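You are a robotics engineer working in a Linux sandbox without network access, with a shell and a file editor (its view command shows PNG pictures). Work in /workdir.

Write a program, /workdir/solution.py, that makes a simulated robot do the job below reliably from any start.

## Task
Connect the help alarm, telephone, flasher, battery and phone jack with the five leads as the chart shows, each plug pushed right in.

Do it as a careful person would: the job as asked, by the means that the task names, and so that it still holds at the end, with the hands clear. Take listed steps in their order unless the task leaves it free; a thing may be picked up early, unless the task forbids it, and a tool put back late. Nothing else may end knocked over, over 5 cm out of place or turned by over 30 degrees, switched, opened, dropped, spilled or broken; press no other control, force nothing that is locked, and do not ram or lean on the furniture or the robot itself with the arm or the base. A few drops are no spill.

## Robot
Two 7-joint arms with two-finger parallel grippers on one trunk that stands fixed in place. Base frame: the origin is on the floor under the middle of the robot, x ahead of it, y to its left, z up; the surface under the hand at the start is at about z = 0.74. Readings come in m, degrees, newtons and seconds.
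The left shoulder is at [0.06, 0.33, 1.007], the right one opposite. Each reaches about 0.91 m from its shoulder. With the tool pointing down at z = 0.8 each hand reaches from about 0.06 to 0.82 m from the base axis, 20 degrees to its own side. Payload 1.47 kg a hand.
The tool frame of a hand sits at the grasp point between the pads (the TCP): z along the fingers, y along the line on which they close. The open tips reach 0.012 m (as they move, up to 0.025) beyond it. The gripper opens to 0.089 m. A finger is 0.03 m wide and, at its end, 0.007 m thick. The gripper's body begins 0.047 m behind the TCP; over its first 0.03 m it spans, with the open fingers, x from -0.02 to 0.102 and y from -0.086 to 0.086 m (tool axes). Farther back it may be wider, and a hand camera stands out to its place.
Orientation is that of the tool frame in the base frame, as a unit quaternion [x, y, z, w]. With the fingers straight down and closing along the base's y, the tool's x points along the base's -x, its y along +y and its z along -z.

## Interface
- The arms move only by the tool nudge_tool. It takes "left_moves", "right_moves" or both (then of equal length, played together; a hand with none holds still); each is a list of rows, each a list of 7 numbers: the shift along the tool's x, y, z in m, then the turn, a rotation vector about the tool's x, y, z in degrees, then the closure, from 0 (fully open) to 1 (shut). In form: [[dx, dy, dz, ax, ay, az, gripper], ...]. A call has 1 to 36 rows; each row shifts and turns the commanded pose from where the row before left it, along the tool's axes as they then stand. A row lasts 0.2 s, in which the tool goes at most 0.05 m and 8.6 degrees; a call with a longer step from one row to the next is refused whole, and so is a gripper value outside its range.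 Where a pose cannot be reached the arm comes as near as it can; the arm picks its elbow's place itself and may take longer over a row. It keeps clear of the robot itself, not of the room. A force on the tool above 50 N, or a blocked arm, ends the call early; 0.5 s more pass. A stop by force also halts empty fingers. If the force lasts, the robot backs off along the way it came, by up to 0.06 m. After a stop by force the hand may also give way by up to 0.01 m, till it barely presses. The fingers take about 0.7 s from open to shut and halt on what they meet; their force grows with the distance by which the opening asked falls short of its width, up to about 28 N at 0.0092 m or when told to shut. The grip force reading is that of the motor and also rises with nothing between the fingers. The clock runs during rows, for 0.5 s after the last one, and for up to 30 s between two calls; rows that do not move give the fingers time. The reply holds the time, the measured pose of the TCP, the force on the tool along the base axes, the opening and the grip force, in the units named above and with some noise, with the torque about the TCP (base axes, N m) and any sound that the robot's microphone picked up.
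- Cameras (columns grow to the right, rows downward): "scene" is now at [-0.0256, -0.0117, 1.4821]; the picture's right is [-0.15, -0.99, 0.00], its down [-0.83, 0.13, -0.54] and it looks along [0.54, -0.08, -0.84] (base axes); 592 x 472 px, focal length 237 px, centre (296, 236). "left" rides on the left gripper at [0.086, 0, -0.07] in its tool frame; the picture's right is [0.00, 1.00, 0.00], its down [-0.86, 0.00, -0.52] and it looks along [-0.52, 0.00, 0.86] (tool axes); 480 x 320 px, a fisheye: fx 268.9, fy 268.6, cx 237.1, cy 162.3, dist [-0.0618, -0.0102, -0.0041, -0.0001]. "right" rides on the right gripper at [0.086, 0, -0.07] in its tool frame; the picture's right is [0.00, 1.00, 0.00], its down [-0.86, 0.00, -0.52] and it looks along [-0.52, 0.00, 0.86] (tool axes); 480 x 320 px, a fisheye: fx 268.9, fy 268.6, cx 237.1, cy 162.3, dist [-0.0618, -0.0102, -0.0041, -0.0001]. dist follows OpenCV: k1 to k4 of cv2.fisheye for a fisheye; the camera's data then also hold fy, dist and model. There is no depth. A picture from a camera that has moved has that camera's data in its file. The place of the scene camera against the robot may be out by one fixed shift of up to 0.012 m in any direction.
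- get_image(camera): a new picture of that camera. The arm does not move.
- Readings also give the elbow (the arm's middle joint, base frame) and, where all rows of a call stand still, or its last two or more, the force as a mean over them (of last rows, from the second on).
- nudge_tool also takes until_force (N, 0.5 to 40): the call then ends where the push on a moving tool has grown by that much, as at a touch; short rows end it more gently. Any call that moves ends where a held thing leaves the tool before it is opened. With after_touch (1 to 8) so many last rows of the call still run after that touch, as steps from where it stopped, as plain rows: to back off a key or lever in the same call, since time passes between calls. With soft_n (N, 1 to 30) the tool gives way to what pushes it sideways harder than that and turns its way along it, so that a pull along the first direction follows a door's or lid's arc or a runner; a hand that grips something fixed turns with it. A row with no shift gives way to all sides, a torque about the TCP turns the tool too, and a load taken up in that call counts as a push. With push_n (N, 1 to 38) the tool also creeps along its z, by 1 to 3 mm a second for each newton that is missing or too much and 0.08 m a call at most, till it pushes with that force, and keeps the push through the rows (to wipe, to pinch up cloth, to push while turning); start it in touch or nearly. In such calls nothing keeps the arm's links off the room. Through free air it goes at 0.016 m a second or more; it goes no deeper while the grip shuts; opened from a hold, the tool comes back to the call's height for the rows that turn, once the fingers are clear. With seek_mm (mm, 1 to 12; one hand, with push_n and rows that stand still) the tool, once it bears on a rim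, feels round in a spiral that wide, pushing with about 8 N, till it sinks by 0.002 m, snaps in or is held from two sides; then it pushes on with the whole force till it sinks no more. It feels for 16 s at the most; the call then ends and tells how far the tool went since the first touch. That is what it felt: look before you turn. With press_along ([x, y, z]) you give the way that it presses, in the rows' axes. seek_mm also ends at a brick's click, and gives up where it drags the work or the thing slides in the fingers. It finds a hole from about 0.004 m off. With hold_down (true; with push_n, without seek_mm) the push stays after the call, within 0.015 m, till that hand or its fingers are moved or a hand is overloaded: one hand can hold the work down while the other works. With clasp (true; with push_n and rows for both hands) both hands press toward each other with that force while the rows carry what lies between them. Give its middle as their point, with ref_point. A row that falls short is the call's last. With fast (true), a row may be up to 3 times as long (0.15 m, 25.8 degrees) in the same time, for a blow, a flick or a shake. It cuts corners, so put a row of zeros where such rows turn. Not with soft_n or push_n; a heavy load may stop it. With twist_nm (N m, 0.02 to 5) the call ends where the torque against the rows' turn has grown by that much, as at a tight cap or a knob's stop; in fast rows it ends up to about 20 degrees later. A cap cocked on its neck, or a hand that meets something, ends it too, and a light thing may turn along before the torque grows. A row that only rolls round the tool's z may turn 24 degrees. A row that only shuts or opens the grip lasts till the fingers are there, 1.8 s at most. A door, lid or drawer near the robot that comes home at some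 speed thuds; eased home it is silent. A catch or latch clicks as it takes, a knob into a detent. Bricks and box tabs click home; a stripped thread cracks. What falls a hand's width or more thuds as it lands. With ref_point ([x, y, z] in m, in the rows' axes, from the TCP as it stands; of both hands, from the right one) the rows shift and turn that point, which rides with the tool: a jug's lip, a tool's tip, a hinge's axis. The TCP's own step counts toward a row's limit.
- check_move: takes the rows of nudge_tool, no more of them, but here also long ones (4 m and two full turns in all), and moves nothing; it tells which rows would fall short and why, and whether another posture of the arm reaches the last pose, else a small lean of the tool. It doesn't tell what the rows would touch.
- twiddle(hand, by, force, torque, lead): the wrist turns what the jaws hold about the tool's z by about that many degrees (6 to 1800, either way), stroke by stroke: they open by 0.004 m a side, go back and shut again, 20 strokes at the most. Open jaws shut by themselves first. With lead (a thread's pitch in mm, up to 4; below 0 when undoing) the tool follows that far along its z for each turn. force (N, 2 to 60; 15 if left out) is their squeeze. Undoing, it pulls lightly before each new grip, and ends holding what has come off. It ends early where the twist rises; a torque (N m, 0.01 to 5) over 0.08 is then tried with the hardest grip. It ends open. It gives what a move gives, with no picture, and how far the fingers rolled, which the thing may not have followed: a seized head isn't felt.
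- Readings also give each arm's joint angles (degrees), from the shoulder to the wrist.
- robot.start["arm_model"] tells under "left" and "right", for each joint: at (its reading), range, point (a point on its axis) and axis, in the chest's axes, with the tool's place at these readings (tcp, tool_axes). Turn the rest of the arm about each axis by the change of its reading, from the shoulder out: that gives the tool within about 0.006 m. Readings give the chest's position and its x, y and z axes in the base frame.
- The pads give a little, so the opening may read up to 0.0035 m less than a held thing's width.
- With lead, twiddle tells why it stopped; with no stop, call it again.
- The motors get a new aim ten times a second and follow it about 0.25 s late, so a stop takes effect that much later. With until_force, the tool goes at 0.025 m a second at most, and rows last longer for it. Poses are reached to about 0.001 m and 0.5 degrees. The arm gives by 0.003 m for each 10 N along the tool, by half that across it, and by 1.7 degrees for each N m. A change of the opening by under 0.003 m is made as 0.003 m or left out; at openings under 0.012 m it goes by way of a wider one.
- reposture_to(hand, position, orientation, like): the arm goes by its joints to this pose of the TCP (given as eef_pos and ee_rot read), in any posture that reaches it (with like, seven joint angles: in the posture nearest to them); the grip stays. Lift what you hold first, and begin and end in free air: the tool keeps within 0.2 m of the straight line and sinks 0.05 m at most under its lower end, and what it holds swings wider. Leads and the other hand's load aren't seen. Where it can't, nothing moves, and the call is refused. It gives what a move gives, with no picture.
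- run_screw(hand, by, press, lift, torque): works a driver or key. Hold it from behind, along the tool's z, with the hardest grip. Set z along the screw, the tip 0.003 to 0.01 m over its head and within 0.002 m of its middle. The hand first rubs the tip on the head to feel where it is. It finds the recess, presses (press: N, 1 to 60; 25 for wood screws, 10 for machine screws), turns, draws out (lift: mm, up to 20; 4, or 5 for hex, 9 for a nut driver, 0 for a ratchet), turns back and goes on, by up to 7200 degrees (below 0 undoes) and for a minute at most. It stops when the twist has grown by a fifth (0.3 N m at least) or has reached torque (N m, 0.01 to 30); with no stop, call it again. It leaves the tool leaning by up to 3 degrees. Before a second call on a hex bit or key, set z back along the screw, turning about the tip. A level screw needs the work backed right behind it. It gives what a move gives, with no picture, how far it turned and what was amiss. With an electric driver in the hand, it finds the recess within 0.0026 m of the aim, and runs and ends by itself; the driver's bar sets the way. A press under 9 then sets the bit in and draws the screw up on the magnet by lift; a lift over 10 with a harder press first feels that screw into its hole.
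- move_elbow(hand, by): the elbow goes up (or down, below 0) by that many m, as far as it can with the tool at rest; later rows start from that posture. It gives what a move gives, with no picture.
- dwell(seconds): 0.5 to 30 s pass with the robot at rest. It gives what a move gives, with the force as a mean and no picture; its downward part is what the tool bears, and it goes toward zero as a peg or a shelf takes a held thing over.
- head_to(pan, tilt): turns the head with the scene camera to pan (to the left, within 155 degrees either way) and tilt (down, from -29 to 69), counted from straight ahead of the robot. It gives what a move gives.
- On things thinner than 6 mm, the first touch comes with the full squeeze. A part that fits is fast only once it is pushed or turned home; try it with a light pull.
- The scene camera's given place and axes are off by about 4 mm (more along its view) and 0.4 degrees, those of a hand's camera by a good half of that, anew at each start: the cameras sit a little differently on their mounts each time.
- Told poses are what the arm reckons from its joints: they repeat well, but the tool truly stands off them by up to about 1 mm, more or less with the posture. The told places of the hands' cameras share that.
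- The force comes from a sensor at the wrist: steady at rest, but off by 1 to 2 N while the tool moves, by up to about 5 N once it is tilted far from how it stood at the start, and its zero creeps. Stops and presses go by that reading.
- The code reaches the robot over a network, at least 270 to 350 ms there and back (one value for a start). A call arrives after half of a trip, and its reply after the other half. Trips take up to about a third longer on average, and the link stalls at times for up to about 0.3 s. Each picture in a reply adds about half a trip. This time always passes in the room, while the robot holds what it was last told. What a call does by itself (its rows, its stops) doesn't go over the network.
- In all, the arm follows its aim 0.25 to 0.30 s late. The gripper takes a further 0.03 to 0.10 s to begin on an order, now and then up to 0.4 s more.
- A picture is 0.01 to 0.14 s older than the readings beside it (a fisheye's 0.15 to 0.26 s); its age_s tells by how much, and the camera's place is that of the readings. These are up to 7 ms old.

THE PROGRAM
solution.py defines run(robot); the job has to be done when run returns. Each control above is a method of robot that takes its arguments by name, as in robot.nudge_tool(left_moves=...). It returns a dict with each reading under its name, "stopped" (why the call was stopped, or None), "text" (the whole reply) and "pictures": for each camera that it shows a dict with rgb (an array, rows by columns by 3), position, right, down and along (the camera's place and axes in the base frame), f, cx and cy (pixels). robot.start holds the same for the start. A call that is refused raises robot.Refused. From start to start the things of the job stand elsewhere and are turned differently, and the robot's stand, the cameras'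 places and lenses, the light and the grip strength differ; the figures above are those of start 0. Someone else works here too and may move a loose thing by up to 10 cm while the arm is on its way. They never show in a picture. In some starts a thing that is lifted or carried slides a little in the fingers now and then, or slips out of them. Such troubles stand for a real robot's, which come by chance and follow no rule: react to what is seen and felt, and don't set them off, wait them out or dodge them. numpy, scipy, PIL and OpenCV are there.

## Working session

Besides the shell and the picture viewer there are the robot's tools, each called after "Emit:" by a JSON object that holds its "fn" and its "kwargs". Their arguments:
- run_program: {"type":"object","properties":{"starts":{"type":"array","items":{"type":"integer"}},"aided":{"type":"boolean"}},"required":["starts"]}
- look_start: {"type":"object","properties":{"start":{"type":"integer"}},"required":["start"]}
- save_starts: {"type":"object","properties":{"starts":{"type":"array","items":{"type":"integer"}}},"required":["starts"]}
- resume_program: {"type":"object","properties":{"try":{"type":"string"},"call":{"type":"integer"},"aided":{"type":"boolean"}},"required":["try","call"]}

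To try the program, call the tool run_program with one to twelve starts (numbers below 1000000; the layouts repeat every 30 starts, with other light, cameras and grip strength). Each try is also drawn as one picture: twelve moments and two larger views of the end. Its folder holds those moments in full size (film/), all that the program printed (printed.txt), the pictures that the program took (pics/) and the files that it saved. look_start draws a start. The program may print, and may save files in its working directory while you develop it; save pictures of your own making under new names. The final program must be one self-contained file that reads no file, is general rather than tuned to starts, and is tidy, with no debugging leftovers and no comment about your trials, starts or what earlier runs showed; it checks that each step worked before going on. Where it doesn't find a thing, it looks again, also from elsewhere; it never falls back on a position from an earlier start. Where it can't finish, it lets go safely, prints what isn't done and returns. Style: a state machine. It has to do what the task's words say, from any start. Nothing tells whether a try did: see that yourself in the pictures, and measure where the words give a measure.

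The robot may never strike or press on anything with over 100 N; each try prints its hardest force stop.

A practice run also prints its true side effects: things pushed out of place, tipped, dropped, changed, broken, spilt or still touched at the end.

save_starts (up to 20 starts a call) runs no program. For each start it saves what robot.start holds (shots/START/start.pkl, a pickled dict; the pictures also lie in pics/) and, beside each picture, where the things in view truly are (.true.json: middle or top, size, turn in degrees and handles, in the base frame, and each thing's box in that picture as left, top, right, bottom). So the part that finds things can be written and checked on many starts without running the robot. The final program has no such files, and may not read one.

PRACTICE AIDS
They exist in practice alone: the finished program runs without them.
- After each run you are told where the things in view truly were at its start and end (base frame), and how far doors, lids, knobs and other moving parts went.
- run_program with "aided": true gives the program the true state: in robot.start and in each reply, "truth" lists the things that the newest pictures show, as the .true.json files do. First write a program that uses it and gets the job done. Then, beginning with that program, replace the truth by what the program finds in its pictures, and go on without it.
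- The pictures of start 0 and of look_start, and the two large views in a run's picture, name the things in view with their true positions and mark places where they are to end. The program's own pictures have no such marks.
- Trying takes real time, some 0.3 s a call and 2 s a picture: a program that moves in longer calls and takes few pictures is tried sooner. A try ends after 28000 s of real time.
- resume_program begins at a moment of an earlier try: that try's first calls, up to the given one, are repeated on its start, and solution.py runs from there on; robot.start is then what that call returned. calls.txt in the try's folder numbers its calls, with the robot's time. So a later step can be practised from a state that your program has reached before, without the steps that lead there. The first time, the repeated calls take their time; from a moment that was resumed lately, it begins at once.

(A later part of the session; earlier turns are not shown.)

```bash
cd /workdir; cat src/a_head.py src/b_vision.py
```

```text
"""Wire up the help station: five leads, ten plugs, each pushed right into its socket.

All poses are in the robot's base frame, in metres; angles are in degrees. A flat pose is
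(x, y, yaw), where yaw is the way in which a plug points or is pushed into a device's face.
"""
from collections import Counter, defaultdict, namedtuple
from contextlib import suppress
from copy import copy
from dataclasses import dataclass
from enum import Enum, auto
from functools import lru_cache
from itertools import islice, product

import cv2
import numpy as np
from scipy.spatial.transform import Rotation

# --------------------------------------------------------------------------- the things

TABLE = 0.740
PLUG_AXIS = 0.0065      # height of a lying plug's axis over the table
SOCKET_AXIS = 0.036     # height of every socket over the table
BODY = 0.026            # length of a plug's body
BOOT = 0.023            # from a plug's middle back to where its cord begins
CORD = 0.41             # length of a lead's cord
CORD_WIDTH = 0.0036

Kind = namedtuple("Kind", "width nose hole keyed")
FLAT = Kind(width=0.015, nose=0.0125, hole=(0.013, 0.009), keyed=True)
PIN = Kind(width=0.013, nose=0.014, hole=(0.004, 0.004), keyed=False)
BARREL = Kind(width=0.013, nose=0.010, hole=(0.006, 0.006), keyed=False)

FIXED = np.inf

# Friction is the push (N) that a device takes before it slides.
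# Lettering is given by its width, foot and head; a mark on a device's top by its shade, its
# stretch forward and to the left of the face's middle, and its height. Holds are bare places
# on the top (forward, left), away from all controls, where a hand may hold the device down.
Socket = namedtuple("Socket", "side kind label")
Device = namedtuple("Device", "shade width depth height peak foot friction title labels mark sockets holds",
                    defaults=[()])
DEVICES = {
    "help alarm": Device(
        "pale", 0.216, 0.13, 0.081, 0.089, 0.005, 6.0, (0.081, 0.068, 0.0765), (0.0505, 0.059),
        ("red", (0.046, 0.084), (-0.060, -0.024), 0.089),
        {"LINE": Socket(0.078, FLAT, 0.025), "PHONE": Socket(0.026, FLAT, 0.038),
         "BELL": Socket(-0.026, PIN, 0.029), "POWER": Socket(-0.078, BARREL, 0.038)},
        [(0.102, -0.084), (0.098, 0.004), (0.095, 0.045), (0.095, 0.084)]),
    "battery": Device(
        "charcoal", 0.114, 0.16, 0.087, 0.087, 0.006, 19.0, (0.057, 0.0725, 0.082), (0.051, 0.059),
        ("pale", (0.060, 0.098), (-0.034, 0.034), 0.087),
        {"12 V": Socket(0.028, BARREL, 0.022), "5 V": Socket(-0.028, BARREL, 0.016)},
        [(0.105, -0.020), (0.105, 0.020), (0.055, 0.046)]),
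    "flasher": Device(
        "pale", 0.116, 0.09, 0.080, 0.145, 0.002, FIXED, (0.054, 0.066, 0.0745), (0.049, 0.057),
        ("orange", (0.030, 0.060), (-0.015, 0.015), 0.112),
        {"BELL": Socket(0.028, PIN, 0.029), "POWER": Socket(-0.028, BARREL, 0.038)}),
    "telephone": Device(
        "pale", 0.146, 0.15, 0.081, 0.109, 0.0055, 7.5, (0.074, 0.0665, 0.075), (0.0505, 0.059),
        ("keys", (0.045, 0.105), (-0.050, 0.006), 0.085),
        {"LINE": Socket(0.0, FLAT, 0.025)},
        [(0.139, -0.025), (0.014, -0.040), (0.014, -0.052)]),
    "phone jack": Device(
        "pale", 0.057, 0.05, 0.080, 0.080, 0.0025, FIXED, (0.049, 0.068, 0.0735), (0.049, 0.0575),
        ("wood", (0.062, 0.075), (-0.020, 0.020), 0.080),
        {"LINE": Socket(0.0, FLAT, 0.025)}),
}

# The chart: the two sockets (its ends) that each lead joins.
CHART = {
    "grey": (("phone jack", "LINE"), ("help alarm", "LINE")),
    "blue": (("help alarm", "PHONE"), ("telephone", "LINE")),
    "yellow": (("help alarm", "BELL"), ("flasher", "BELL")),
    "red": (("battery", "12 V"), ("help alarm", "POWER")),
    "black": (("battery", "5 V"), ("flasher", "POWER")),
}

# Shades are told by brightness, warmth and greenness against the table's wood (log ratios).
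# Each rule names one of these, a value that is not yet the shade and one that plainly is.
BRIGHT, WARM, GREEN = range(3)
SHADES = {
    "red": [(GREEN, -0.17, -0.42), (WARM, -0.60, -0.30)],
    "yellow": [(GREEN, 0.13, 0.37)],
    "blue": [(WARM, -0.75, -1.20)],
    "grey": [(WARM, -0.25, -0.55), (WARM, -1.25, -0.95), (BRIGHT, -0.15, 0.20)],
    "black": [(WARM, -0.15, -0.45), (WARM, -1.20, -0.90), (BRIGHT, 0.00, -0.30)],
    "orange": [(WARM, 0.25, 0.55), (GREEN, -0.25, -0.10), (GREEN, 0.35, 0.20)],
    "pale": [(WARM, -0.12, -0.28), (BRIGHT, -0.45, -0.10)],
    "charcoal": [(BRIGHT, -0.45, -0.80)],
    "sooty": [(BRIGHT, -0.15, -0.60), (WARM, -1.00, -0.70), (GREEN, -0.30, -0.15)],
}
# Warmth and greenness of each lead's plugs, for telling how much of a pixel a plug covers.
TINTS = {"red": (0.50, -0.54), "yellow": (0.64, 0.42), "blue": (-1.55, -0.12),
         "grey": (-0.66, -0.07), "black": (-0.56, -0.08)}
# Seen from close behind, a plug's tint seems to lie so far ahead of its body.
SEEMS_AHEAD = {"red": 0.0, "yellow": -0.0018, "blue": -0.0007, "grey": -0.0008, "black": 0.003}

UP = np.array([0.0, 0.0, 1.0])


def kind_of(colour):
    device, label = CHART[colour][0]
    return DEVICES[device].sockets[label].kind


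def socket_of(end):
    return DEVICES[end[0]].sockets[end[1]]


def far_end(colour, end):
    return CHART[colour][1 - CHART[colour].index(end)]


def ahead(yaw):
    return np.array([np.cos(np.radians(yaw)), np.sin(np.radians(yaw)), 0.0])


def leftward(yaw):
    return ahead(yaw + 90)


def wrap(angle):
    return (angle + 180) % 360 - 180


def place(poses, points):
    """Base coordinates of points (forward, left, height over the table) of things at flat poses."""
    poses, points = np.asarray(poses, float)[..., None, :], np.atleast_2d(points)
    cos, sin = np.cos(np.radians(poses[..., 2])), np.sin(np.radians(poses[..., 2]))
    x = poses[..., 0] + cos * points[:, 0] - sin * points[:, 1]
    y = poses[..., 1] + sin * points[:, 0] + cos * points[:, 1]
    return np.stack([x, y, np.broadcast_to(TABLE + points[:, 2], x.shape)], -1)


def spot(pose, forward=0.0, left=0.0, height=0.0):
    return place(pose, (forward, left, height))[0]


def around(pose, moves):
    """The flat poses that are so far forward, to the left and turned from one."""
    return np.column_stack([place(pose, moves)[:, :2], pose[2] + moves[:, 2]])


def local(pose, points):
    """Forward and left coordinates of points as seen from a flat pose."""
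    offset = np.asarray(points)[..., :2] - np.asarray(pose)[:2]
    return offset @ np.array([ahead(pose[2])[:2], leftward(pose[2])[:2]]).T


def lattice(*axes):
    return np.stack(np.meshgrid(*axes, indexing="ij"), -1).reshape(-1, len(axes)).astype(float)


def span(low, high, step):
    return np.linspace(low, high, max(2, int(round(abs(high - low) / step)) + 1))


def ramp(values, low, high):
    return np.clip((values - low) / (high - low), 0, 1)


# --------------------------------------------------------------------------- seeing

CAMERA_PLACE = np.array([0.0853, 0.0001, -0.0711])
CAMERA_AXES = np.array([[0, -0.8561, -0.5168], [1, 0, 0], [0, -0.5168, 0.8561]])

# Outline of an open finger in the tool frame (mm): ends of each edge, and a point inside it.
FINGER_EDGES = [
    ((10.9, 44.4, 9.7), (-10.5, 44.4, 9.6), 8), ((-14.0, 44.4, 5.0), (-14.0, 44.4, -20.8), 10),
    ((15, 53.0, -11.4), (15, 53.1, -25.6), 7), ((15, 52.1, 5.9), (15, 52.1, -3.3), 4),
    ((15, 47.0, 9.9), (15, 49.5, 9.7), 3), ((15, 63.2, -43.0), (15, 67.3, -47.2), 4),
    ((15, 56.5, -30.9), (15, 58.5, -31.2), 3),
]
FINGER_MIDDLE = (6, 44.4, -8)
LINK_MIDDLE = (15, 56, -44)


def fisheye(picture, rays):
    """Pixels at which a hand camera sees rays given in its own axes."""
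    radius = np.hypot(rays[..., 0], rays[..., 1]) + 1e-9
    angle = np.minimum(np.arctan2(radius, rays[..., 2]), 1.35)
    square = angle * angle
    k1, k2, k3, k4 = picture["dist"]
    scale = angle * (1 + square * (k1 + square * (k2 + square * (k3 + square * k4)))) / radius
    return np.stack([picture["cx"] + picture["f"] * scale * rays[..., 0],
                     picture["cy"] + picture["fy"] * scale * rays[..., 1]], -1)


def sample(image, pixels):
    """Values of a float image at an array (rows, columns, 2) of pixels; zero outside it."""
    pixels = pixels.astype(np.float32)
    return np.vstack([cv2.remap(image, pixels[i:i + 20000], None, cv2.INTER_LINEAR)
                      for i in range(0, len(pixels), 20000)])


def blur(image, sigma):
    return cv2.GaussianBlur(image.astype(np.float32), (0, 0), sigma)


def camera_mount(picture):
    """Where the camera truly sits in the tool frame, from the outline of the open fingers."""
    def pixels(points):
        return fisheye(picture, (points - CAMERA_PLACE) @ CAMERA_AXES)

    points, normals = [], []
    for start, end, count in FINGER_EDGES:
        for mirror in np.array([[1e-3, 1e-3, 1e-3], [1e-3, -1e-3, 1e-3]]):
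            edge = np.linspace(start, end, count) * mirror
            along = pixels(edge[-1]) - pixels(edge[0])
            normal = along[::-1] * [1, -1] / np.linalg.norm(along)
            inside = pixels(mirror * (LINK_MIDDLE if start[2] < -30 else FINGER_MIDDLE))
            points.append(edge)
            normals += [normal * np.sign((pixels(edge).mean(0) - inside) @ normal)] * count
    points, normals = np.vstack(points), np.array(normals)
    grey = blur(np.sqrt(picture["rgb"].mean(2)), 1.0)
    best = np.zeros(4)      # the camera's shift, and how far blur has swollen the outline
    for step, reach in ((1e-3, 11), (4e-4, 2), (1.5e-4, 2), (5e-5, 2)):
        steps = np.arange(-reach, reach + 1) * step
        tries = best + lattice(steps, steps, steps, steps * 1000 if reach == 2 else [0])
        outline = pixels(points - tries[:, None, :3]) + normals * tries[:, None, 3:]
        contrast = sample(grey, outline + 1.5 * normals) - sample(grey, outline - 1.5 * normals)
        scores = np.tanh(contrast / 4).mean(1)
        best = tries[scores.argmax()]
    return CAMERA_PLACE + best[:3], scores.max()


def finger_reach(opening):
    """How far the finger tips stand beyond the TCP."""
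    return np.interp(opening, [0.03, 0.053, 0.072, 0.089], [0.025, 0.022, 0.018, 0.012])


class View:
    """A hand camera's picture with its true place, turned into maps that patterns are read from."""

    def __init__(self, picture, tcp, mount, opening):
        self.picture = picture
        self.axes = np.array([picture["right"], picture["down"], picture["along"]], float).T
        tool = self.axes @ CAMERA_AXES.T
        self.position = tcp + tool @ mount
        rows, columns = np.indices(picture["rgb"].shape[:2])
        self.seen = (np.hypot(columns - picture["cx"], rows - picture["cy"]) < 243).astype(np.float32)
        tip, half = finger_reach(opening), opening / 2
        for side in (-1, 1):
            pad = lattice([-0.016, 0.016], [half - 0.0005, half + 0.010], [tip - 0.04, tip])
            link = np.vstack([lattice([-0.016, 0.016], [half + 0.001, half + 0.020], [tip - 0.039]),
                              lattice([-0.016, 0.020], [0.008 + half / 2, 0.050 + half / 1.5], [-0.047])])
            for part in (pad, link):
                self.hide(tcp + (part * [1, side, 1]) @ tool.T)
        self.tone = self.against_wood()
        self.maps = {}

    def against_wood(self):
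        """Brightness, warmth and greenness of each pixel against those of the wood near it."""
        red, green, blue = np.log(blur(self.picture["rgb"], 0.7) + 4).transpose(2, 0, 1)
        tone = np.dstack([(red + green + blue) / 3, red - blue, green - (red + blue) / 2])
        wood = np.array([4.3, 0.73, 0.08])
        for reach in ((1.2, 0.28, 0.09), (0.8, 0.15, 0.06), (0.8, 0.15, 0.06)):
            bare = (np.abs(tone - wood) < reach).all(2) & (self.seen > 0)
            if bare.any():
                wood = np.median(tone[bare], 0)
        near = (blur(tone * bare[..., None], 18) + 0.03 * wood) / (blur(bare, 18) + 0.03)[..., None]
        return (tone - near).astype(np.float32)

    def project(self, points):
        return fisheye(self.picture, (points - self.position) @ self.axes)

    def sharpness(self, points):
        """1 for points near the camera and the picture's middle, falling to 0 where small things blur."""
        radius = np.linalg.norm(self.project(points) - (self.picture["cx"], self.picture["cy"]), axis=-1)
        return ramp(radius, 215, 130) * ramp(np.linalg.norm(points - self.position, axis=-1), 0.55, 0.33)

    def hide(self, corners):
        """Leave out what the convex body with these corners covers."""
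        ends = np.array([(a, b) for a in corners for b in corners])
        edges = np.linspace(ends[:, 0], ends[:, 1], 7).reshape(-1, 3)
        if (((edges - self.position) @ self.axes)[:, 2] > 0).any():
            cv2.fillConvexPoly(self.seen, cv2.convexHull(np.round(self.project(edges)).astype(np.int32)), 0)

    def without(self, colours):
        """The same view with the cords of some colours painted over by what lies beside them."""
        cords = blur(np.max([0 * self.seen, *map(self.map, colours)], 0) > 0.2, 1.0) > 0.1
        paint = ~cords * self.seen
        weighted = np.dstack([self.tone * paint[..., None], paint])
        spread = blur(weighted, 2.2) + 0.05 * blur(weighted, 6)
        beside = spread[..., :3] / (spread[..., 3:] + 1e-4)
        painted = copy(self)
        painted.tone, painted.maps = np.where(cords[..., None], beside, self.tone), {"not wood": self.map("not wood")}
        return painted

    def map(self, name):
        """For each pixel, how well (0 to 1) it answers to the name."""
        if name not in self.maps:
            self.maps[name] = self.make_map(name).astype(np.float32)
        return self.maps[name]

    def make_map(self, name):
        if name.startswith("not "):
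            return 1 - self.map(name[4:])
        if name in SHADES:
            return np.prod([ramp(self.tone[..., part], *limits) for part, *limits in SHADES[name]], 0)
        if name == "wood":
            bright, warm, green = self.tone.transpose(2, 0, 1)
            tint = np.maximum(np.hypot(warm, 1.5 * green), -warm - 0.4 * bright)
            return ramp(tint, 0.38, 0.12) * ramp(bright, -1.0, -0.55)
        if name.endswith(" tint"):
            full = np.array(TINTS[name[:-5]]) * (1, 1.5)
            tint = self.tone[..., 1:] * (1, 1.5)
            share = tint @ full / (full @ full)
            return ramp(share, 0.15, 0.85) * ramp(np.linalg.norm(tint - share[..., None] * full, axis=2), 0.6, 0.3)
        if name.endswith(" cord"):
            return cv2.morphologyEx(self.map(name[:-5]), cv2.MORPH_OPEN, np.ones((3, 3)))
        if name == "keys":
            return ramp(blur(self.map("dark print"), 5), 0.08, 0.25) * self.map("not wood")
        grey = blur(self.picture["rgb"].mean(2), 0.7)
        disc = cv2.getStructuringElement(cv2.MORPH_ELLIPSE, (19, 19))
        if name == "dark print":
            ground = cv2.morphologyEx(grey, cv2.MORPH_CLOSE, disc)
            return ramp((ground - grey) / (ground + 10), 0.04, 0.6)
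        ground = cv2.morphologyEx(grey, cv2.MORPH_OPEN, disc)
< truncated lines 320-369 >
...ght),
                ("light print", outlines(-0.002, 0.003), -2 * weight)]
    return [("dark print", outlines(-0.0007), weight), ("dark print", outlines(0.0012), -weight)]


def face_pattern(device, margin, taken=()):
    """A device's front: its colour over the wood, its lettering and its free sockets."""
    ink = "light print" if device.shade == "charcoal" else "dark print"
    half = device.width / 2 - margin - 0.002
    sides = span(-half, half, device.width / 24)
    words = [(0.0, *device.title)] + [(s.side, s.label, *device.labels) for s in device.sockets.values()]
    letters, borders = [], []
    for side, width, foot, head in words:
        across = span(side - width / 2 + 0.001, side + width / 2 - 0.001, 0.002 + margin / 2)
        upright = span(foot + 0.001, head - 0.001, 0.003)
        letters.append(on_face(across, upright))
        borders += [on_face(across, [foot - 0.003]), on_face(across[::2], [head + 0.003]),
                    on_face([side - width / 2 - 0.003, side + width / 2 + 0.003], np.repeat(upright, 2))]
    pattern = [("wood", on_face(sides, [device.foot - margin]), 0.5),
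               ("not wood", on_face(sides, [device.foot + margin]), 0.5),
               (ink, np.vstack(letters), 1.5), (ink, np.vstack(borders), -1.5)]
    free = [socket for label, socket in device.sockets.items() if label not in taken]
    return pattern + (socket_pattern(device, free, 1.0) if free else [])


def block_pattern(device):
    """A face of the right shade and width that stands on the wood, with the device's mark on top."""
    half = device.width / 2
    sides = np.linspace(-half + 0.006, half - 0.006, 8)
    shade, forward, left, height = device.mark
    return [("wood", on_face(sides, [-0.012]), 0.5),
            (device.shade, on_face(sides, [0.014, 0.026, 0.063]), 1.0),
            ("wood", on_face([-half - 0.011, half + 0.011], [0.0, 0.008]), 0.3),
            (shade, lattice(np.linspace(*forward, 3), np.linspace(*left, 4), [height]), 0.7)]


def box(pose, forward, left, height):
    return place(pose, lattice(forward, left, height))


def device_box(name, pose, margin=0.0):
    device = DEVICES[name]
    half = device.width / 2 + margin + (0.018 if device.friction == FIXED else 0)
    return box(pose, [-margin, device.depth], [-half, half], [0, device.height])


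def fit_face(view, name, pose, taken=(), needed=0.7):
    """The exact pose of a face that is known to within a centimetre, and the fit's score."""
    device = DEVICES[name]
    pose, _ = view.refine(face_pattern(device, 0.005, taken), pose, [(0.003, 2.5, 4), (0.0015, 1.2, 2)], needed)
    return view.refine(face_pattern(device, 0.002, taken), pose,
                       [(0.0008, 0.6, 3), (0.0003, 0.3, 2), (0.00012, 0.12, 2)], needed)


def rated_face(view, name, pose, taken=()):
    """Like fit_face, with a score for the whole device (about 3 or more if it is plainly there)."""
    device = DEVICES[name]
    pose, score = fit_face(view, name, pose, taken)
    no_holes = 0.4 if len(taken) == len(device.sockets) else 0.0
    return pose, 0.7 * score + no_holes + view.score(block_pattern(device), pose[None])[0]


def find_face(view, name, taken=()):
    """Search a whole view for a device's face; gives its pose and its score."""
    device = DEVICES[name]
    cells = lattice(span(0.30, 0.95, 0.006), span(-0.70, 0.70, 0.007), [0])
    scores = view.score([("wood", on_face([-0.01, 0.01], [-0.012]), 0.5),
                         (device.shade, on_face([-0.012, 0.012], [0.014, 0.026]), 0.5)], cells)
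    cells = cells[np.argsort(-scores)[:2000]]
    poses = (cells[:, None] + lattice([0], [0], span(-56, 56, 7))).reshape(-1, 3)
    scores = view.score(block_pattern(device), poses)
    finds = []
    for _ in range(3):
        guess = poses[scores.argmax()]
        scores[np.linalg.norm(poses[:, :2] - guess[:2], axis=1) < 0.015] = -1
        finds.append(rated_face(view, name, guess, taken))
    return max(finds, key=lambda find: find[1])


def row_of(faces):
    """The middle of the row of devices, whose ends are fixed to the table."""
    left, right = faces["phone jack"], faces["flasher"]
    return np.array([*(left + right)[:2] / 2, np.degrees(np.arctan2(right[0] - left[0], left[1] - right[1]))])


def sight_socket(view, name, label, face, taken):
    """A face's pose from close by, set sideways by the one hole; the score is that of the hole."""
    device = DEVICES[name]
    pattern = face_pattern(device, 0.002, taken) + socket_pattern(device, [device.sockets[label]], 1.0)
    face, _ = view.refine(pattern, face, [(0.001, 0, 7), (0.0003, 0, 2), (0.00012, 0, 2)], 0.35)
    moves = lattice(span(-0.002, 0.002, 0.0002), span(-0.002, 0.002, 0.0001), [0])
    scores = view.score(socket_pattern(device, [device.sockets[label]], 1.0), around(face, moves), 0.5)
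    best = moves[scores >= scores.max() - 0.1 * abs(scores.max())].mean(0)
    note("hole", best * 1000)
    return np.array([*spot(face, 0, best[1])[:2], face[2]]), scores.max()


# --------------------------------------------------------------------------- finding plugs

def on_plug(forward, left):
    return lattice(forward, left, [PLUG_AXIS])


def plug_pattern(colour):
    """A thick stretch of the lead's colour with the thin boot and cord on one end only."""
    other = "not " + colour
    cord = lattice(span(-0.044, -0.026, 0.003), [0], [0.004])
    beyond = span(0.020, 0.030, 0.005) + (0.011 if colour == "grey" else 0)
    return [(colour, on_plug(span(-0.011, 0.011, 0.0037), [-0.004, 0, 0.004]), 0.30),
            (colour, on_plug([-0.021, -0.017], [0]), 0.08),
            ("not wood", cord, 0.14),
            (other, on_plug(span(-0.010, 0.010, 0.005), [-0.013, 0.013]), 0.18),
            (other, on_plug([-0.030, -0.025, -0.020], [-0.0075, 0.0075]), 0.12),
            (other, on_plug(beyond, [-0.003, 0, 0.003]), 0.10),
            ("wood", on_plug([-0.03, 0, 0.03], [-0.022, 0.022]), 0.08)]


def outline_pattern(colour, view, pose):
    """Points just inside and just outside the outline that a plug's body shows in this view."""
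    kind = kind_of(colour)
    slope = np.abs(local(pose, view.position)) / (view.position[2] - TABLE - PLUG_AXIS)
    end = BODY / 2 + PLUG_AXIS * slope[0] * (1 if kind.keyed else 0.6)
    half = kind.width / 2 + PLUG_AXIS * slope[1] if kind.keyed else PLUG_AXIS * np.hypot(1, slope[1])

    def ring(margin):
        points = [on_plug(span(-0.011, 0.011, 0.002), [-half - margin, half + margin]),
                  on_plug([-end - margin] * 3, [-0.0055, 0.0055]),
                  on_plug(span(-0.024, -0.018, 0.002), [-0.003 - margin, 0.003 + margin])]
        if colour != "grey":
            points.append(on_plug([end + margin], span(-0.005, 0.005, 0.002)))
        return np.vstack(points)

    return [(f"{colour} tint", ring(-0.001), 0.5), (f"not {colour} tint", ring(0.001), 0.5)]


def colour_share(view, colour, pose):
    """How much of a plug's body at this pose shows its colour."""
    return view.score([(colour, on_plug(span(-0.010, 0.010, 0.002), [-0.0035, 0, 0.0035]), 1.0)], pose[None], 0.8)[0]


def on_table(view, pose):
    """From 0 to 1: how surely there is wood on both sides of a pose."""
    beside = [on_plug(span(-0.04, 0.01, 0.01), side * span(0.018, 0.04, 0.007)) for side in (-1, 1)]
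    wood, seen = view.read("wood", np.array([place(pose, points) for points in beside]))
    return ramp((wood + 0.3 * (1 - seen)).mean(1).min(), 0.1, 0.4)


def plug_score(view, colour, pose):
    """From 0 to 1: how surely a plug of this colour lies at the pose."""
    def share(name, forward, left):
        return view.score([(name, on_plug(forward, left), 1.0)], pose[None], 0.8)[0]

    flanks = share(f"{colour} tint", span(-0.010, 0.010, 0.002), [-0.0045, 0.0045])
    thick = min(colour_share(view, colour, pose) + 0.1, flanks)
    corded = share("not wood", span(-0.034, -0.024, 0.002), [0])
    gates = ramp(thick, 0.4, 0.75) * ramp(corded, 0.1, 0.5) * on_table(view, pose)
    return gates * view.score(plug_pattern(colour), pose[None], 0.9)[0]


def likely(yaw):
    """A plug that seems to point back at the robot has more often a cord lying across its nose."""
    return 1 - 0.2 * ramp(np.abs(wrap(yaw)), 100, 140)


def fit_outline(view, colour, pose):
    """The exact pose of a plug that is known to within a few millimetres."""
    levels = [(0.0012, 3, 3), (0.0005, 1.2, 2), (0.0002, 0.5, 2)]
    return view.refine(outline_pattern(colour, view, pose), pose, levels)[0]


def find_plugs(view, colour):
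    """Poses of the plugs of a colour that lie in a view, each with its score, the best first."""
    xs, ys = span(0.15, 0.90, 0.003), span(-0.70, 0.70, 0.003)
    cells = lattice(xs, ys, [TABLE + PLUG_AXIS]).reshape(len(xs), len(ys), 3)
    thick = blur(view.read(colour, cells)[0], 1.3) * ramp(blur(view.read("wood", cells)[0], 6), 0.1, 0.4)
    thick *= view.sharpness(cells) > 0
    found, own_cord = [], [(f"{colour} tint", lattice(span(-0.040, -0.028, 0.003), [0], [0.004]), 0.12)]
    for _ in range(7):
        row, column = np.unravel_index(thick.argmax(), thick.shape)
        if thick[row, column] < 0.4:
            break
        cv2.circle(thick, (int(column), int(row)), 5, 0, -1)
        steps = span(-0.012, 0.012, 0.003)
        poses = lattice(xs[row] + steps, ys[column] + steps, np.arange(-180, 180, 12))
        scores = view.score(plug_pattern(colour) + own_cord, poses, 0.9) * likely(poses[:, 2])
        pose = fit_outline(view, colour, poses[scores.argmax()])
        trust = likely(pose[2]) * (0.8 + 0.2 * view.sharpness(spot(pose)))
        found.append((pose, trust * plug_score(view, colour, pose)))
    return apart(found)


def alike(first, second):
    return np.linalg.norm(first[:2] - second[:2]) < 0.025 and abs(wrap(first[2] - second[2])) < 30


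def apart(found):
    """The best of each group of finds (pose, score, ...) that are the same plug."""
    kept = []
    for find in sorted(found, key=lambda find: -find[1]):
        if all((np.abs(local(other[0], find[0])) > (0.03, 0.009)).any() for other in kept):
            kept.append(find)
    return kept


def spot_plugs(view, colour, hanging):
    """Like find_plugs, but also finds those over which the cords of other leads hang."""
    covered = find_plugs(view.without(hanging), colour) if hanging else []
    return apart(find_plugs(view, colour)
                 + [(pose, 0.92 * score) for pose, score in covered if colour_share(view, colour, pose) > 0.2])


def occupied(views, pose):
    """How much of the place of a plug's body shows something else than wood, however it is looked at."""
    points = place(pose[None], on_plug(span(-0.010, 0.010, 0.002), [-0.0035, 0, 0.0035]))
    reads = [view.read("not wood", points) for view in views if view.sharpness(points).min() > 0.3]
    return min((values.mean() for values, seen in reads if seen.min() > 0.9), default=0.0)


def sight_plug(view, colour, plug):
    """The pose of a plug that lies between the open fingers, and how plain its outline is (0 to 1)."""
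    kind, pattern = kind_of(colour), []
    for name, way in ((f"{colour} tint", -1), (f"not {colour} tint", 1)):
        out = way * span(0.0005, 0.002, 0.00075)
        flanks = on_plug(span(-0.010, 0.010, 0.005), np.outer([-1, 1], kind.width / 2 + out).ravel())
        heel = lattice(-BODY / 2 - 3 * out, [-0.0058, 0.0058], [0 if kind.keyed else 0.003])
        across = [-0.0066, 0.0066] if colour == "grey" else [-0.002, 0, 0.002]
        brow = lattice(BODY / 2 + 2.5 * out, across, [2 * PLUG_AXIS])
        pattern += [(name, flanks, 0.25), (name, heel, 0.125), (name, brow, 0.125)]
    poses = around(plug, lattice(span(-0.030, 0.016, 0.002), span(-0.010, 0.010, 0.001), span(-16, 16, 8)))
    pose, score = view.refine(pattern, poses[view.score(pattern, poses).argmax()], [(0.0006, 3, 2), (0.0003, 1.5, 2)])
    return np.array([*spot(pose, -SEEMS_AHEAD[colour])[:2], pose[2]]), score


def follow_cord(view, colour, plug):
    """Flat poses along the cord behind a plug, 4 mm apart, and how much of its colour each shows."""
    tracks, shown, scores = np.array([[[*spot(plug, -BOOT)[:2], plug[2]]]]), np.ones((1, 1)), np.zeros(1)
    turns = np.array([-10, -5, 0, 5, 10])
    for _ in range(32):
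        places = place(tracks[:, -1], [0.003 * UP - 0.004 * ahead(turn) for turn in turns])
        tint = view.read("sooty" if colour == "black" else f"{colour} tint", places)[0]
        gains = scores[:, None] + tint + 0.3 * view.read("not wood", places)[0] - 0.002 * turns ** 2
        steps = np.dstack([places[..., :2], tracks[:, -1, 2:] + turns]).reshape(-1, 3)
        order = np.argsort(-gains, axis=None)
        _, distinct = np.unique(np.round(steps[order] / (0.001, 0.001, 5)), axis=0, return_index=True)
        kept = order[np.sort(distinct)[:1000]]
        tracks, scores = np.hstack([tracks[kept // len(turns)], steps[kept, None]]), gains.flat[kept]
        shown = np.column_stack([shown[kept // len(turns)], tint.flat[kept]])
    return tracks[0], shown[0]


def bareness(views, poses):
    """For each pose, the share of plain wood where a plug and the fingers would be, in the best view."""
    zone = lattice(span(-0.050, 0.034, 0.003), span(-0.030, 0.030, 0.003), [0.002, 0.028])
    return np.max([view.read("wood", place(poses, zone))[0].mean(1)
                   * ramp(view.sharpness(place(poses, (0, 0, 0))[:, 0]), 0.1, 0.4) for view in views], 0)


def clutter(view, colour, plug, grip):
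    """How many square millimetres of other things lie under the fingers of a grip or hang in their way.

    To fingers that stay high, little matters but a cord that would pass between them.
    """
    front, outer = BODY / 2 - SET_BACK + grip.along, grip.opening / 2 + 0.008
    zone = lattice(span(front - 0.031, front + 0.002, 0.001), span(-outer, outer, 0.001), [0.003])
    own = np.interp(zone[:, 0], [-0.026, -0.017, -0.015, 0.021, 0.023], [0.0055, 0.007, 0.0105, 0.0105, 0])
    under = (view.read("not wood", place(plug[None], zone[np.abs(zone[:, 1]) >= own]))[0] > 0.6).sum()
    levels = place(plug, zone) + lattice([0], [0], [0.005, 0.017, 0.029])[:, None]
    over = sum((view.read(f"{other} cord", levels)[0] > 0.6).sum(0) for other in CHART if other != colour) / 5
    between = over[np.abs(zone[:, 1]) < 0.005].sum()
    if grip in HIGH_GRIPS:
        return 0.1 * (under + over.sum()) + 4 * between
    return under + over.sum() + 1.5 * between * (grip in CORD_GRIPS)


def filled(views, face, socket):
    """From 0 to 1: how plainly a plug's boot and cord stick out of a socket; 1 if no view shows the place."""
    sides = socket.side + span(-0.008, 0.008, 0.001)
    points = place(face[None], lattice(span(-0.044, -0.034, 0.002), sides, [SOCKET_AXIS]))
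    reads = [view.read("not wood", points) for view in views if view.sharpness(points).min() > 0.3]
    return max((values.reshape(6, -1).max(1).mean() for values, seen in reads if seen.min() > 0.9), default=1.0)
```

```bash
cd /workdir; sed -n 155,215p src/b_vision.py; sed -n 1,420p src/e_job.py
```

```text
        disc = cv2.getStructuringElement(cv2.MORPH_ELLIPSE, (19, 19))
        if name == "dark print":
            ground = cv2.morphologyEx(grey, cv2.MORPH_CLOSE, disc)
            return ramp((ground - grey) / (ground + 10), 0.04, 0.6)
        ground = cv2.morphologyEx(grey, cv2.MORPH_OPEN, disc)
        return ramp((grey - ground) / (ground + 25), 0.06, 0.8)

    def read(self, name, points):
        """The map's values at rows of points, and how far each point is in sight."""
        pixels = self.project(points)
        seen = sample(self.seen, pixels)
        return sample(self.map(name), pixels) * seen, seen

    def score(self, pattern, poses, needed=0.7):
        """How well a pattern fits at each pose; a part of it that is mostly out of sight counts less."""
        total = 0
        for name, points, weight in pattern:
            values, seen = self.read(name, place(poses, points))
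            total = total + weight * values.sum(1) / np.maximum(seen.sum(1), needed * len(points))
        return total

    def refine(self, pattern, pose, levels, needed=0.7):
        """Climb to the best fit near a pose; each level gives a shift, a turn and their multiples."""
        for shift, turn, count in levels:
            steps = np.arange(-count, count + 1)
            poses = around(pose, lattice(steps * shift, steps * shift, np.unique(steps * turn)))
            scores = self.score(pattern, poses, needed)
            pose = poses[scores.argmax()]
        return pose, scores.max()


# --------------------------------------------------------------------------- finding devices

def on_face(sides, heights):
    return lattice([0], sides, heights)


def oval(side, width, height, square):
    """Points on an outline round a socket's middle."""
    angles = np.radians(np.arange(0, 360, 22.5))
    rim = np.column_stack([np.cos(angles), np.sin(angles)])
    if square:
        rim /= np.abs(rim).max(1, keepdims=True)
    rim = rim * (width / 2, height / 2) + (side, SOCKET_AXIS)
    return np.column_stack([np.zeros(len(rim)), rim])


def socket_pattern(device, sockets, weight):
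    """Dark holes in a light face, or light rings on a dark one."""
    def outlines(*margins):
        return np.vstack([oval(s.side, s.kind.hole[0] + 2 * m, s.kind.hole[1] + 2 * m, s.kind.keyed)
                          for s in sockets for m in margins])

    if device.shade == "charcoal":
        return [("light print", outlines(0.0006), 2 * weight),
                ("light print", outlines(-0.002, 0.003), -2 * weight)]
    return [("dark print", outlines(-0.0007), weight), ("dark print", outlines(0.0012), -weight)]


def face_pattern(device, margin, taken=()):
    """A device's front: its colour over the wood, its lettering and its free sockets."""


# --------------------------------------------------------------------------- the job

PLAIN_FACE = 2.9        # scores from which a face, a plug, its outline and a socket's hole count as found
PLAIN_PLUG = 0.62
PLAIN_OUTLINE = 0.72
PLAIN_HOLE = 0.45
EMPTY = 0.0012          # opening under which the fingers hold nothing
GUARD = 4.0             # N at which a move near the things is stopped
HOLD_FORCE = 23.0       # N with which a device is held down
TRIES = 20              # setbacks and detours after which a plug is given up

# Where the hands look from: forward and to the side of the row's middle, and the height.
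VIEWPOINTS = [(-0.17, 0.19, 0.26), (-0.22, 0.29, 0.26), (-0.12, 0.13, 0.24), (-0.27, 0.16, 0.28)]
# How the nose is tried after it has met the socket's rim so many times: further left, higher, and
# tilted up, for a plug whose cord kept its heel off the table when it was taken.
SEARCH = [(0, 0, 0), (0, 0, 8), (0, 0.0015, 0), (0, -0.0015, 0), (0, 0, 15), (0.0015, 0, 0), (-0.0015, 0, 0)]
# How wide a flat plug is to the fingers when it is tipped by so many degrees.
ON_EDGE = (0.0162, 0.0185, 0.0195, 0.0205), (8, 22, 37, 40)


class State(Enum):
    SURVEY = auto()     # find the devices and the loose plugs, and check the seated ones
    CHOOSE = auto()     # the next plug, its hand and its way
    HOVER = auto()      # look at the plug from close by
    DETOUR = auto()     # it is hemmed in; plan to draw it out first
    LAND = auto()       # bring the open fingers down round it
    PICK = auto()
    ROLL = auto()       # a flat plug stands on edge; take it with the hand tipped
    CARRY = auto()
    REPINCH = auto()    # a seated plug's cord is pinched too and does not let the hand draw back
    LAY = auto()        # put the plug down at a better place
    ALIGN = auto()      # sight the socket through the fingers
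    HOLD = auto()       # the other hand holds the device down
    PUSH = auto()       # one short step into the socket
    BACK_OFF = auto()   # the nose has missed the hole
    REGRIP = auto()     # the plug is stuck part of the way in
    SEAT = auto()       # it has snapped in; push it against its stop
    RELEASE = auto()
    RECOVER = auto()    # after a setback: put down what is held and clear the hands
    FINISH = auto()


@dataclass
class Task:
    """One plug's move: into the socket at one end of its lead, or first to a resting place."""
    colour: str
    end: tuple
    plug: np.ndarray
    seat: np.ndarray
    rest: np.ndarray
    hold: np.ndarray                # the pose that the grip refers to; on a bent cord it is not the plug's
    grip: Grip
    arm: Arm
    joints: np.ndarray              # the posture in which the arm sets out
    swings: list                    # the poses on the way at which it goes over to other postures, with these
    cost: float
    landing: Grip = None            # how the fingers come down
    held: bool = False
    raised: float = 0.0             # how much higher than planned the hand took the plug
    mouth: Pose = None              # the hand's pose with the nose at the socket's mouth
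    zero: np.ndarray = None         # the force reading before the nose touches
    touch: float = np.inf           # how deep the nose was when it was first felt
    peak: float = 0.0               # the hardest push before the snap
    misses: int = 0
    regrips: int = 0
    helped: bool = False

    @property
    def kind(self):
        return kind_of(self.colour)

    @property
    def device(self):
        return DEVICES[self.end[0]]

    @property
    def loose(self):
        return Loose(self.colour, self.end, self.plug, self.seat)


class Job:
    def __init__(self, robot):
        self.rig = Rig(robot)
        self.row = np.array([0.63, 0.0, 0.0])       # the middle of the devices' fronts; straight ahead at first
        self.faces, self.plugs, self.views = {}, {}, []
        self.seen_at = defaultdict(list)            # for each lead, where its plugs have plainly been seen lying
        self.missed_at = defaultdict(list)          # and where a closer look showed none
        self.pushed = set()                         # the sockets into which a plug has been pushed
        self.home = set()                           # those in which it is still seen
        self.doubtful = set()                       # those in which it was not heard to snap in
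        self.tipped = {}                            # the angles by which their plugs are taken to stand on edge
        self.tries = Counter()                      # for each socket, and for each hand and grip used for it
        self.failures = Counter()                   # for each socket, since its plug was last put down
        self.fillers = self.rig.arms                # the arms that may fill the socket in question
        self.begun = None                           # the socket for whose sake the last move was made
        self.task = self.helper = None

    def run(self):
        state = State.SURVEY
        while state is not None:
            try:
                state = getattr(self, state.name.lower())()
            except Setback as setback:
                print(f"{state.name}: {setback}")
                self.count_try()
                hopeless = state is State.RECOVER or self.tries[None] >= TRIES / 3
                state = None if state is State.FINISH else State.FINISH if hopeless else State.RECOVER
        self.report()

    def count_try(self):
        task = self.task
        used = {task.arm, task.grip, task.landing} if task else ()
        self.tries.update([task and task.end] + [(task.end, means) for means in used])
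        self.failures[task and task.end] += 1

    def open_ends(self, colour):
        return [end for end in CHART[colour] if end not in self.home]

    def ends_to_do(self, colour):
        return [end for end in self.open_ends(colour) if self.tries[end] < TRIES]

    def taken(self, name):
        return [label for device, label in self.home if device == name]

    def hanging(self, colour):
        """The other leads whose cords hang from sockets."""
        return [other for other in CHART if other != colour and len(self.open_ends(other)) < 2]

    def seat_at(self, end):
        face = self.faces[end[0]]
        return np.array([*spot(face, -BODY / 2, socket_of(end).side)[:2], face[2]])

    # ---- SURVEY

    def survey(self):
        self.task, self.views, lost = None, [], list(DEVICES)
        for effort, viewpoint in enumerate(VIEWPOINTS):
            fronts, overhead = self.look_round(*viewpoint)
            self.views += fronts + overhead
            for name in DEVICES:
                if name in lost and self.locate_device(name, fronts):
                    lost.remove(name)
                for view in fronts if name not in lost else []:
                    view.hide(device_box(name, self.faces[name]))
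            if not lost:
                self.row = self.rig.left.chain.row = self.rig.right.chain.row = row_of(self.faces)
                self.locate_plugs(PLAIN_PLUG - 0.04 * effort ** 2)
                seen = [len(self.plugs[c]) == len(self.open_ends(c)) for c in CHART if self.ends_to_do(c)]
                if all(seen) or (any(seen) and effort):
                    break
        if lost:
            raise Setback(f"the {lost[0]} was not found")
        self.tries[None] = 0
        return State.CHOOSE

    def look_round(self, forward, side, height):
        """Both hands look at the devices' fronts and then straight down at the table."""
        poses = {}
        for arm in self.rig.in_turn():
            own = [tool_pose(spot(self.row, forward, arm.side * side, height), self.row[2], pitch) for pitch in (20, 0)]
            arm.rise()
            arm.aim_fingers(FULL_OPENING)
            if not (arm.can_follow(own) and np.linalg.norm(arm.pose.position - own[0].position) < 0.05):
                joints, cost = arm.chain.plan(own)
                if np.isinf(cost):
                    continue
                arm.enter(own[0], joints)
            poses[arm] = own
        views = [], []
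        for turn in range(2 if poses else 0):
            self.rig.play({arm: arm.rows([own[turn]]) + [arm.still()] * 3 for arm, own in poses.items()})
            views[turn].extend(arm.look(calibrate=not self.home and turn == 0) for arm in poses)
        return views

    def locate_device(self, name, views):
        """Fit a device where it last stood, or else search for it; says whether its place is known."""
        def best(finds):
            return max(finds, key=lambda find: find[1], default=(None, 0))

        taken, known = self.taken(name), name in self.faces
        face, score = best(rated_face(view, name, self.faces[name], taken) for view in views if known)
        note("face", name, face, score)
        if score < PLAIN_FACE and known and DEVICES[name].friction == FIXED:
            return True
        if score < PLAIN_FACE:
            found = best(find_face(view, name, taken) for view in views)
            note("face", name, *found)
            if found[1] >= PLAIN_FACE:
                face, score = found
            elif score < 0.85 * PLAIN_FACE:
                return False
        self.faces[name] = face
        return True

    def mask(self, view):
        """A view with the devices and the plugs in them left out."""
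        view = copy(view)
        view.seen = view.seen.copy()
        for name, face in self.faces.items():
            view.hide(device_box(name, face, 0.002))
        for end in self.home:
            view.hide(box(self.seat_at(end), [-BOOT, BODY / 2], [-0.009, 0.009], [0.028, 0.044]))
        return view

    def locate_plugs(self, least_score):
        self.home = {end for end in self.pushed if filled(self.views, self.faces[end[0]], socket_of(end)) > 0.3}
        note("gone" if self.home != self.pushed else "face", self.pushed - self.home)
        views, finds = list(map(self.mask, self.views)), []
        for colour in filter(self.open_ends, CHART):
            own = [find for view in views for find in spot_plugs(view, colour, self.hanging(colour))]
            own += [(pose, 0.65 * occupied(views, pose) ** 2) for pose in self.seen_at[colour][::-1]]
            finds += [(pose, self.belief(colour, pose, score), colour) for pose, score in own]
            self.seen_at[colour] += [pose for pose, score in apart(own) if score > 0.8]
        finds = [find for find in apart(finds) if find[1] >= least_score]
        note("plugs", finds)
        for colour, ends in CHART.items():
            seats = [self.seat_at(end) for end in ends if end in self.home]
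            poses = seats + [pose for pose, _, own in finds if own == colour]
            in_reach = [pose for pose in poses if np.linalg.norm(pose[:2] - poses[0][:2]) < CORD + BOOT]
            self.plugs[colour] = in_reach[len(seats):2]

    def belief(self, colour, pose, score):
        """A find's score in the light of earlier looks at the same place."""
        seen, missed = (sum(alike(pose, other) for other in poses[colour]) for poses in (self.seen_at, self.missed_at))
        return score + 0.6 * score * (1 - score) * bool(seen) - 0.2 * missed

    # ---- CHOOSE, DETOUR

    def choose(self):
        lying = self.in_order()
        for loose in lying:
            self.task = self.plan_clearing(loose, [other for other in lying if other is not loose]) \
                or self.plan_plugging(loose)
            if self.task:
                self.begun = loose.end
                return State.HOVER
            print(f"CHOOSE: no way is seen for the {loose.colour} plug")
        self.task = next(filter(None, (self.plan_shifting(loose, self.firm_holds(loose)) for loose in lying)), None)
        if self.task:
            return State.HOVER
        to_do = [end for colour in CHART for end in self.ends_to_do(colour)]
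        self.tries.update(2 * to_do)
        self.missed_at.clear()
        return State.SURVEY if to_do else State.FINISH

    def detour(self):
        loose, holds = self.task.loose, self.light_holds(self.task.loose)
        task = self.plan_relay(loose, holds, self.resting_places(loose)) or self.plan_shifting(loose, holds)
        if not task:
            raise Setback(f"the {loose.colour} plug cannot be drawn out")
        self.task = task
        return State.HOVER

    def plan_plugging(self, loose):
        """A move that takes a plug to its socket, or else to a place from which that can be done."""
        firm = self.firm_holds(loose)
        on_the_spot = lattice(*loose.plug[:2], loose.seat[2] + np.array([-40, -28, -16]))
        on_the_spot = on_the_spot[np.abs(self.spring_back(loose, on_the_spot)) < 20]
        for arms in self.arms_for(loose.end):
            self.fillers = arms
            task = self.plan_move(loose, None, firm) or self.plan_relay(loose, firm, on_the_spot) \
                or self.plan_relay(loose, firm + self.light_holds(loose), self.resting_places(loose))
            if task:
                return task
        return None

    def plan_shifting(self, loose, holds):
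        """Any move that lays a plug elsewhere, where a way may then be found for it."""
        rests, holds = self.resting_places(loose)[self.tries[loose.end]::7], self.usable(holds)
        return next(filter(None, (self.plan_move(loose, rest, holds) for rest in rests)), None)

    def plan_clearing(self, loose, others):
        """A move that first takes away a plug which this one, once seated, would shut in."""
        mate, self.fillers = self.mate_of(loose), self.rig.arms
        for other in others:
            if shadow(loose.seat, other.plug) > 0.5 and self.tries[other.end] < 2:
                moved = [other._replace(plug=rest) for rest in self.resting_places(other)]
                rests = [one.plug for one, harm in zip(moved, hindrance(loose, mate, moved, self.row)) if harm < 0.9]
                note("clearing", loose.end, other.end, len(moved), len(rests))
                return self.plan_relay(other, self.firm_holds(other), rests)
        return None

    def loose_plugs(self, colour):
        """A lead's left plug belongs in its left socket, so that the cord gets no loop."""
        def leftness(pose):
            return local(self.row, pose)[1]

        plugs = sorted(self.plugs[colour], key=leftness)
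        first = leftness(plugs[0]) if len(plugs) == 1 else -1.0
        ends = sorted(self.open_ends(colour), key=lambda end: abs(leftness(self.seat_at(end)) - first))
        return [Loose(colour, end, plug, self.seat_at(end)) for plug, end in zip(plugs, ends)]

    def mate_of(self, loose):
        """The pose of the plug at the other end of a lead."""
        far = far_end(loose.colour, loose.end)
        return next((other.plug for other in self.loose_plugs(loose.colour) if other.end == far), self.seat_at(far))

    def side_of(self, loose):
        """1 for the plug that belongs at the left end of its lead, -1 for the other."""
        return np.sign(local(self.seat_at(far_end(loose.colour, loose.end)), loose.seat)[1])

    def spring_back(self, loose, rests):
        """Roughly how far its bent cord turns a plug away from its mate when it is let go at each resting place."""
        offset, side = rests - self.mate_of(loose), self.side_of(loose)
        splay = 310 * (np.linalg.norm(offset[..., :2], axis=-1) - 0.115)
        return side * np.maximum(0, splay - 0.6 * side * wrap(offset[..., 2]))

    def in_order(self):
        """The loose plugs, first the one that hinders the others least; troublesome ones wait."""
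        lying = [loose for colour in CHART for loose in self.loose_plugs(colour) if self.tries[loose.end] < TRIES]
        far_seats = [self.seat_at(far_end(loose.colour, loose.end)) for loose in lying]
        costs = [harm + 0.1 * np.linalg.norm(loose.plug[:2] - loose.seat[:2]) + 3 * (self.tries[loose.end] // 6)
                 + len(self.open_ends(loose.colour)) - len(self.plugs[loose.colour]) - (loose.end == self.begun)
                 for loose, harm in zip(lying, hindrances(lying, far_seats, self.row))]
        note("order", [(lying[k].colour, lying[k].end[0][:3], costs[k]) for k in np.argsort(costs)])
        return [lying[k] for k in np.argsort(costs)]

    def firm_holds(self, loose):
        return [(loose.plug, grip) for grip in sorted(FIRM_GRIPS, key=lambda grip: self.tries[loose.end, grip] // 3)]

    def light_holds(self, loose):
        """The holds on a plug's boot and cord, from the nearest of the views that show most of them."""
        views = sorted(self.views, key=lambda view: np.linalg.norm(view.position - spot(loose.plug)))
        return max((light_holds(view, loose.colour, loose.plug) for view in views), key=len)

    def usable(self, holds):
        """The holds that a hand can get at; those on the cord count only if there is no other."""
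        holds = [hold for hold in holds if self.is_clear(*hold)
                 and any(np.isfinite(arm.chain.plan([grasp_pose(*hold)])[1]) for arm in self.rig.arms)]
        return [hold for hold in holds if hold[1] not in CORD_GRIPS] or holds

    def ways_to_hold(self, helper, end):
        """The routes, each with its first posture, by which a hand can hold down the device of a socket."""
        for route in press_routes(self.faces[end[0]], DEVICES[end[0]], socket_of(end), helper.side):
            joints, cost = helper.chain.plan(route)
            if np.isfinite(cost):
                yield route, joints

    def arms_for(self, end):
        """The arms that may fill a socket: first the one that leaves the other a way to hold the device."""
        helped = [arm for arm in self.rig.arms if any(self.ways_to_hold(self.rig.other(arm), end))]
        return [helped, self.rig.arms] if len(helped) == 1 and self.tries[end] < 8 else [self.rig.arms]

    def is_clear(self, hold, grip):
        """Whether the hand comes down clear of the devices and of the plugs that stick out of them."""
        fingers = spot(hold, BODY / 2 - SET_BACK + grip.along - FINGER_HALF)
        return clear_of_devices([grasp_pose(hold, grip)], self.faces, margin=0.003) and all(
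            (np.abs(local(self.seat_at(end), fingers) + (0.012, 0)) > (0.042, 0.034)).any() for end in self.home)

    def goal_pose(self, end, rest, grip, gap=STAND_OFF):
        return socket_pose(self.faces[end[0]], socket_of(end), grip, gap) if rest is None else grasp_pose(rest, grip)

    def whole_route(self, loose, rest, hold, grip):
        """The hand's way down to a plug, on to its goal and up again, if it keeps off the devices."""
        if not self.is_clear(hold, grip):
            return None
        start = grasp_pose(hold, grip)
        way = carry_route(start, self.goal_pose(loose.end, rest, grip), self.faces, nose_reach(loose.colour, grip))
        end = self.goal_pose(loose.end, rest, grip, -0.01)
        tipping = edge_grasp(hold, grip, self.tipped[loose.end]) if rest is None and loose.end in self.tipped else ()
        return way and [start, *tipping, *way, end, at_height(end, OVER - 0.03)]

    def plan_move(self, loose, rest, holds):
        """The easiest way to take a plug to its socket or to a resting place, if there is one."""
        arms = self.fillers if rest is None else self.rig.arms
        for count, hold in product((1, 3), holds):
            route = (count == 1 or hold[1] in FIRM_GRIPS) and self.whole_route(loose, rest, *hold)
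            if route:
                side = local(self.row, (route[0].position + route[-1].position) / 2)[1]
                legs, tasks = in_legs([at_height(route[0], ENTRY), *route], count), []
                for arm in arms:
                    joints, *later, cost = arm.chain.plan(*legs)
                    swings = [(leg[0], posture) for leg, posture in zip(legs[1:], later)]
                    cost += self.tries[loose.end, arm] // 3 - 4 * arm.side * side
                    if np.isfinite(cost):
                        tasks.append(Task(*loose, rest, *hold, arm, joints, swings, cost))
                if tasks:
                    return min(tasks, key=lambda task: task.cost)
        return None

    def resting_places(self, loose):
        """Places within a lead's reach: first bare ones near the plug and its socket, not across its mate."""
        moves = lattice(span(-0.18, -0.06, 0.015), span(-0.22, 0.22, 0.02), [-28, -14, 0, 28])
        rests, mate = around(loose.seat, moves), self.mate_of(loose)
        bare = bareness(self.views, rests)
        across = self.side_of(loose) * (local(self.row, rests)[:, 1] - local(self.row, mate)[1]) < 0.03
        cost = np.linalg.norm(rests[:, :2] - loose.plug[:2], axis=1) + 1.3 * np.hypot(moves[:, 0], moves[:, 1]) \
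            + 0.002 * (np.abs(moves[:, 2]) + np.abs(self.spring_back(loose, rests))) \
            + 8 * np.maximum(0.99 - bare, 0) + 0.3 * across
        usable = (bare > 0.85) & (np.abs(local(self.row, rests)) < (0.21, 0.42)).all(1) \
            & (np.linalg.norm(rests[:, :2] - mate[:2], axis=1) < 0.27)
        return rests[usable][np.argsort(cost[usable])]

    def plan_relay(self, loose, holds, rests):
        """A move to a bare place from which the plug can be taken to its socket in one go."""
        def leads_on(plug, grips):
            return self.plan_move(loose, None, [(plug, grip) for grip in grips])

        holds = self.usable(holds)
        rests = rests[self.tries[loose.end]:] if holds else []
        for springiness, rest in product((1, 0.5, 0), [*rests[:30], *rests[30::5]]):
            turn = springiness * self.spring_back(loose, rest)
            if leads_on(rest + (0, 0, turn), FIRM_GRIPS[:1] if springiness == 1 else FIRM_GRIPS) \
                    and all(leads_on(rest + (0, 0, turn + error), FIRM_GRIPS) for error in (-8, 8)):
                task = self.plan_move(loose, rest, holds)
                if task:
                    return task
        return None

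    # ---- HOVER, LAND, PICK, ROLL, CARRY, REPINCH, LAY

    def make_room(self, arm, points):
        """Take the other hand aside if it is near any of the points."""
        other = self.rig.other(arm)
        needed = max(other.side * local(self.row, point)[1] for point in points) + 0.25
        if other.side * local(self.row, other.pose.position)[1] < needed - 0.01:
            for side, forward in lattice(np.minimum(needed, HAND_OUT[other.side]), [-0.17, -0.12, -0.22, -0.05]):
                pose = tool_pose(spot(self.row, forward, other.side * side, 0.28), self.row[2], 0)
```

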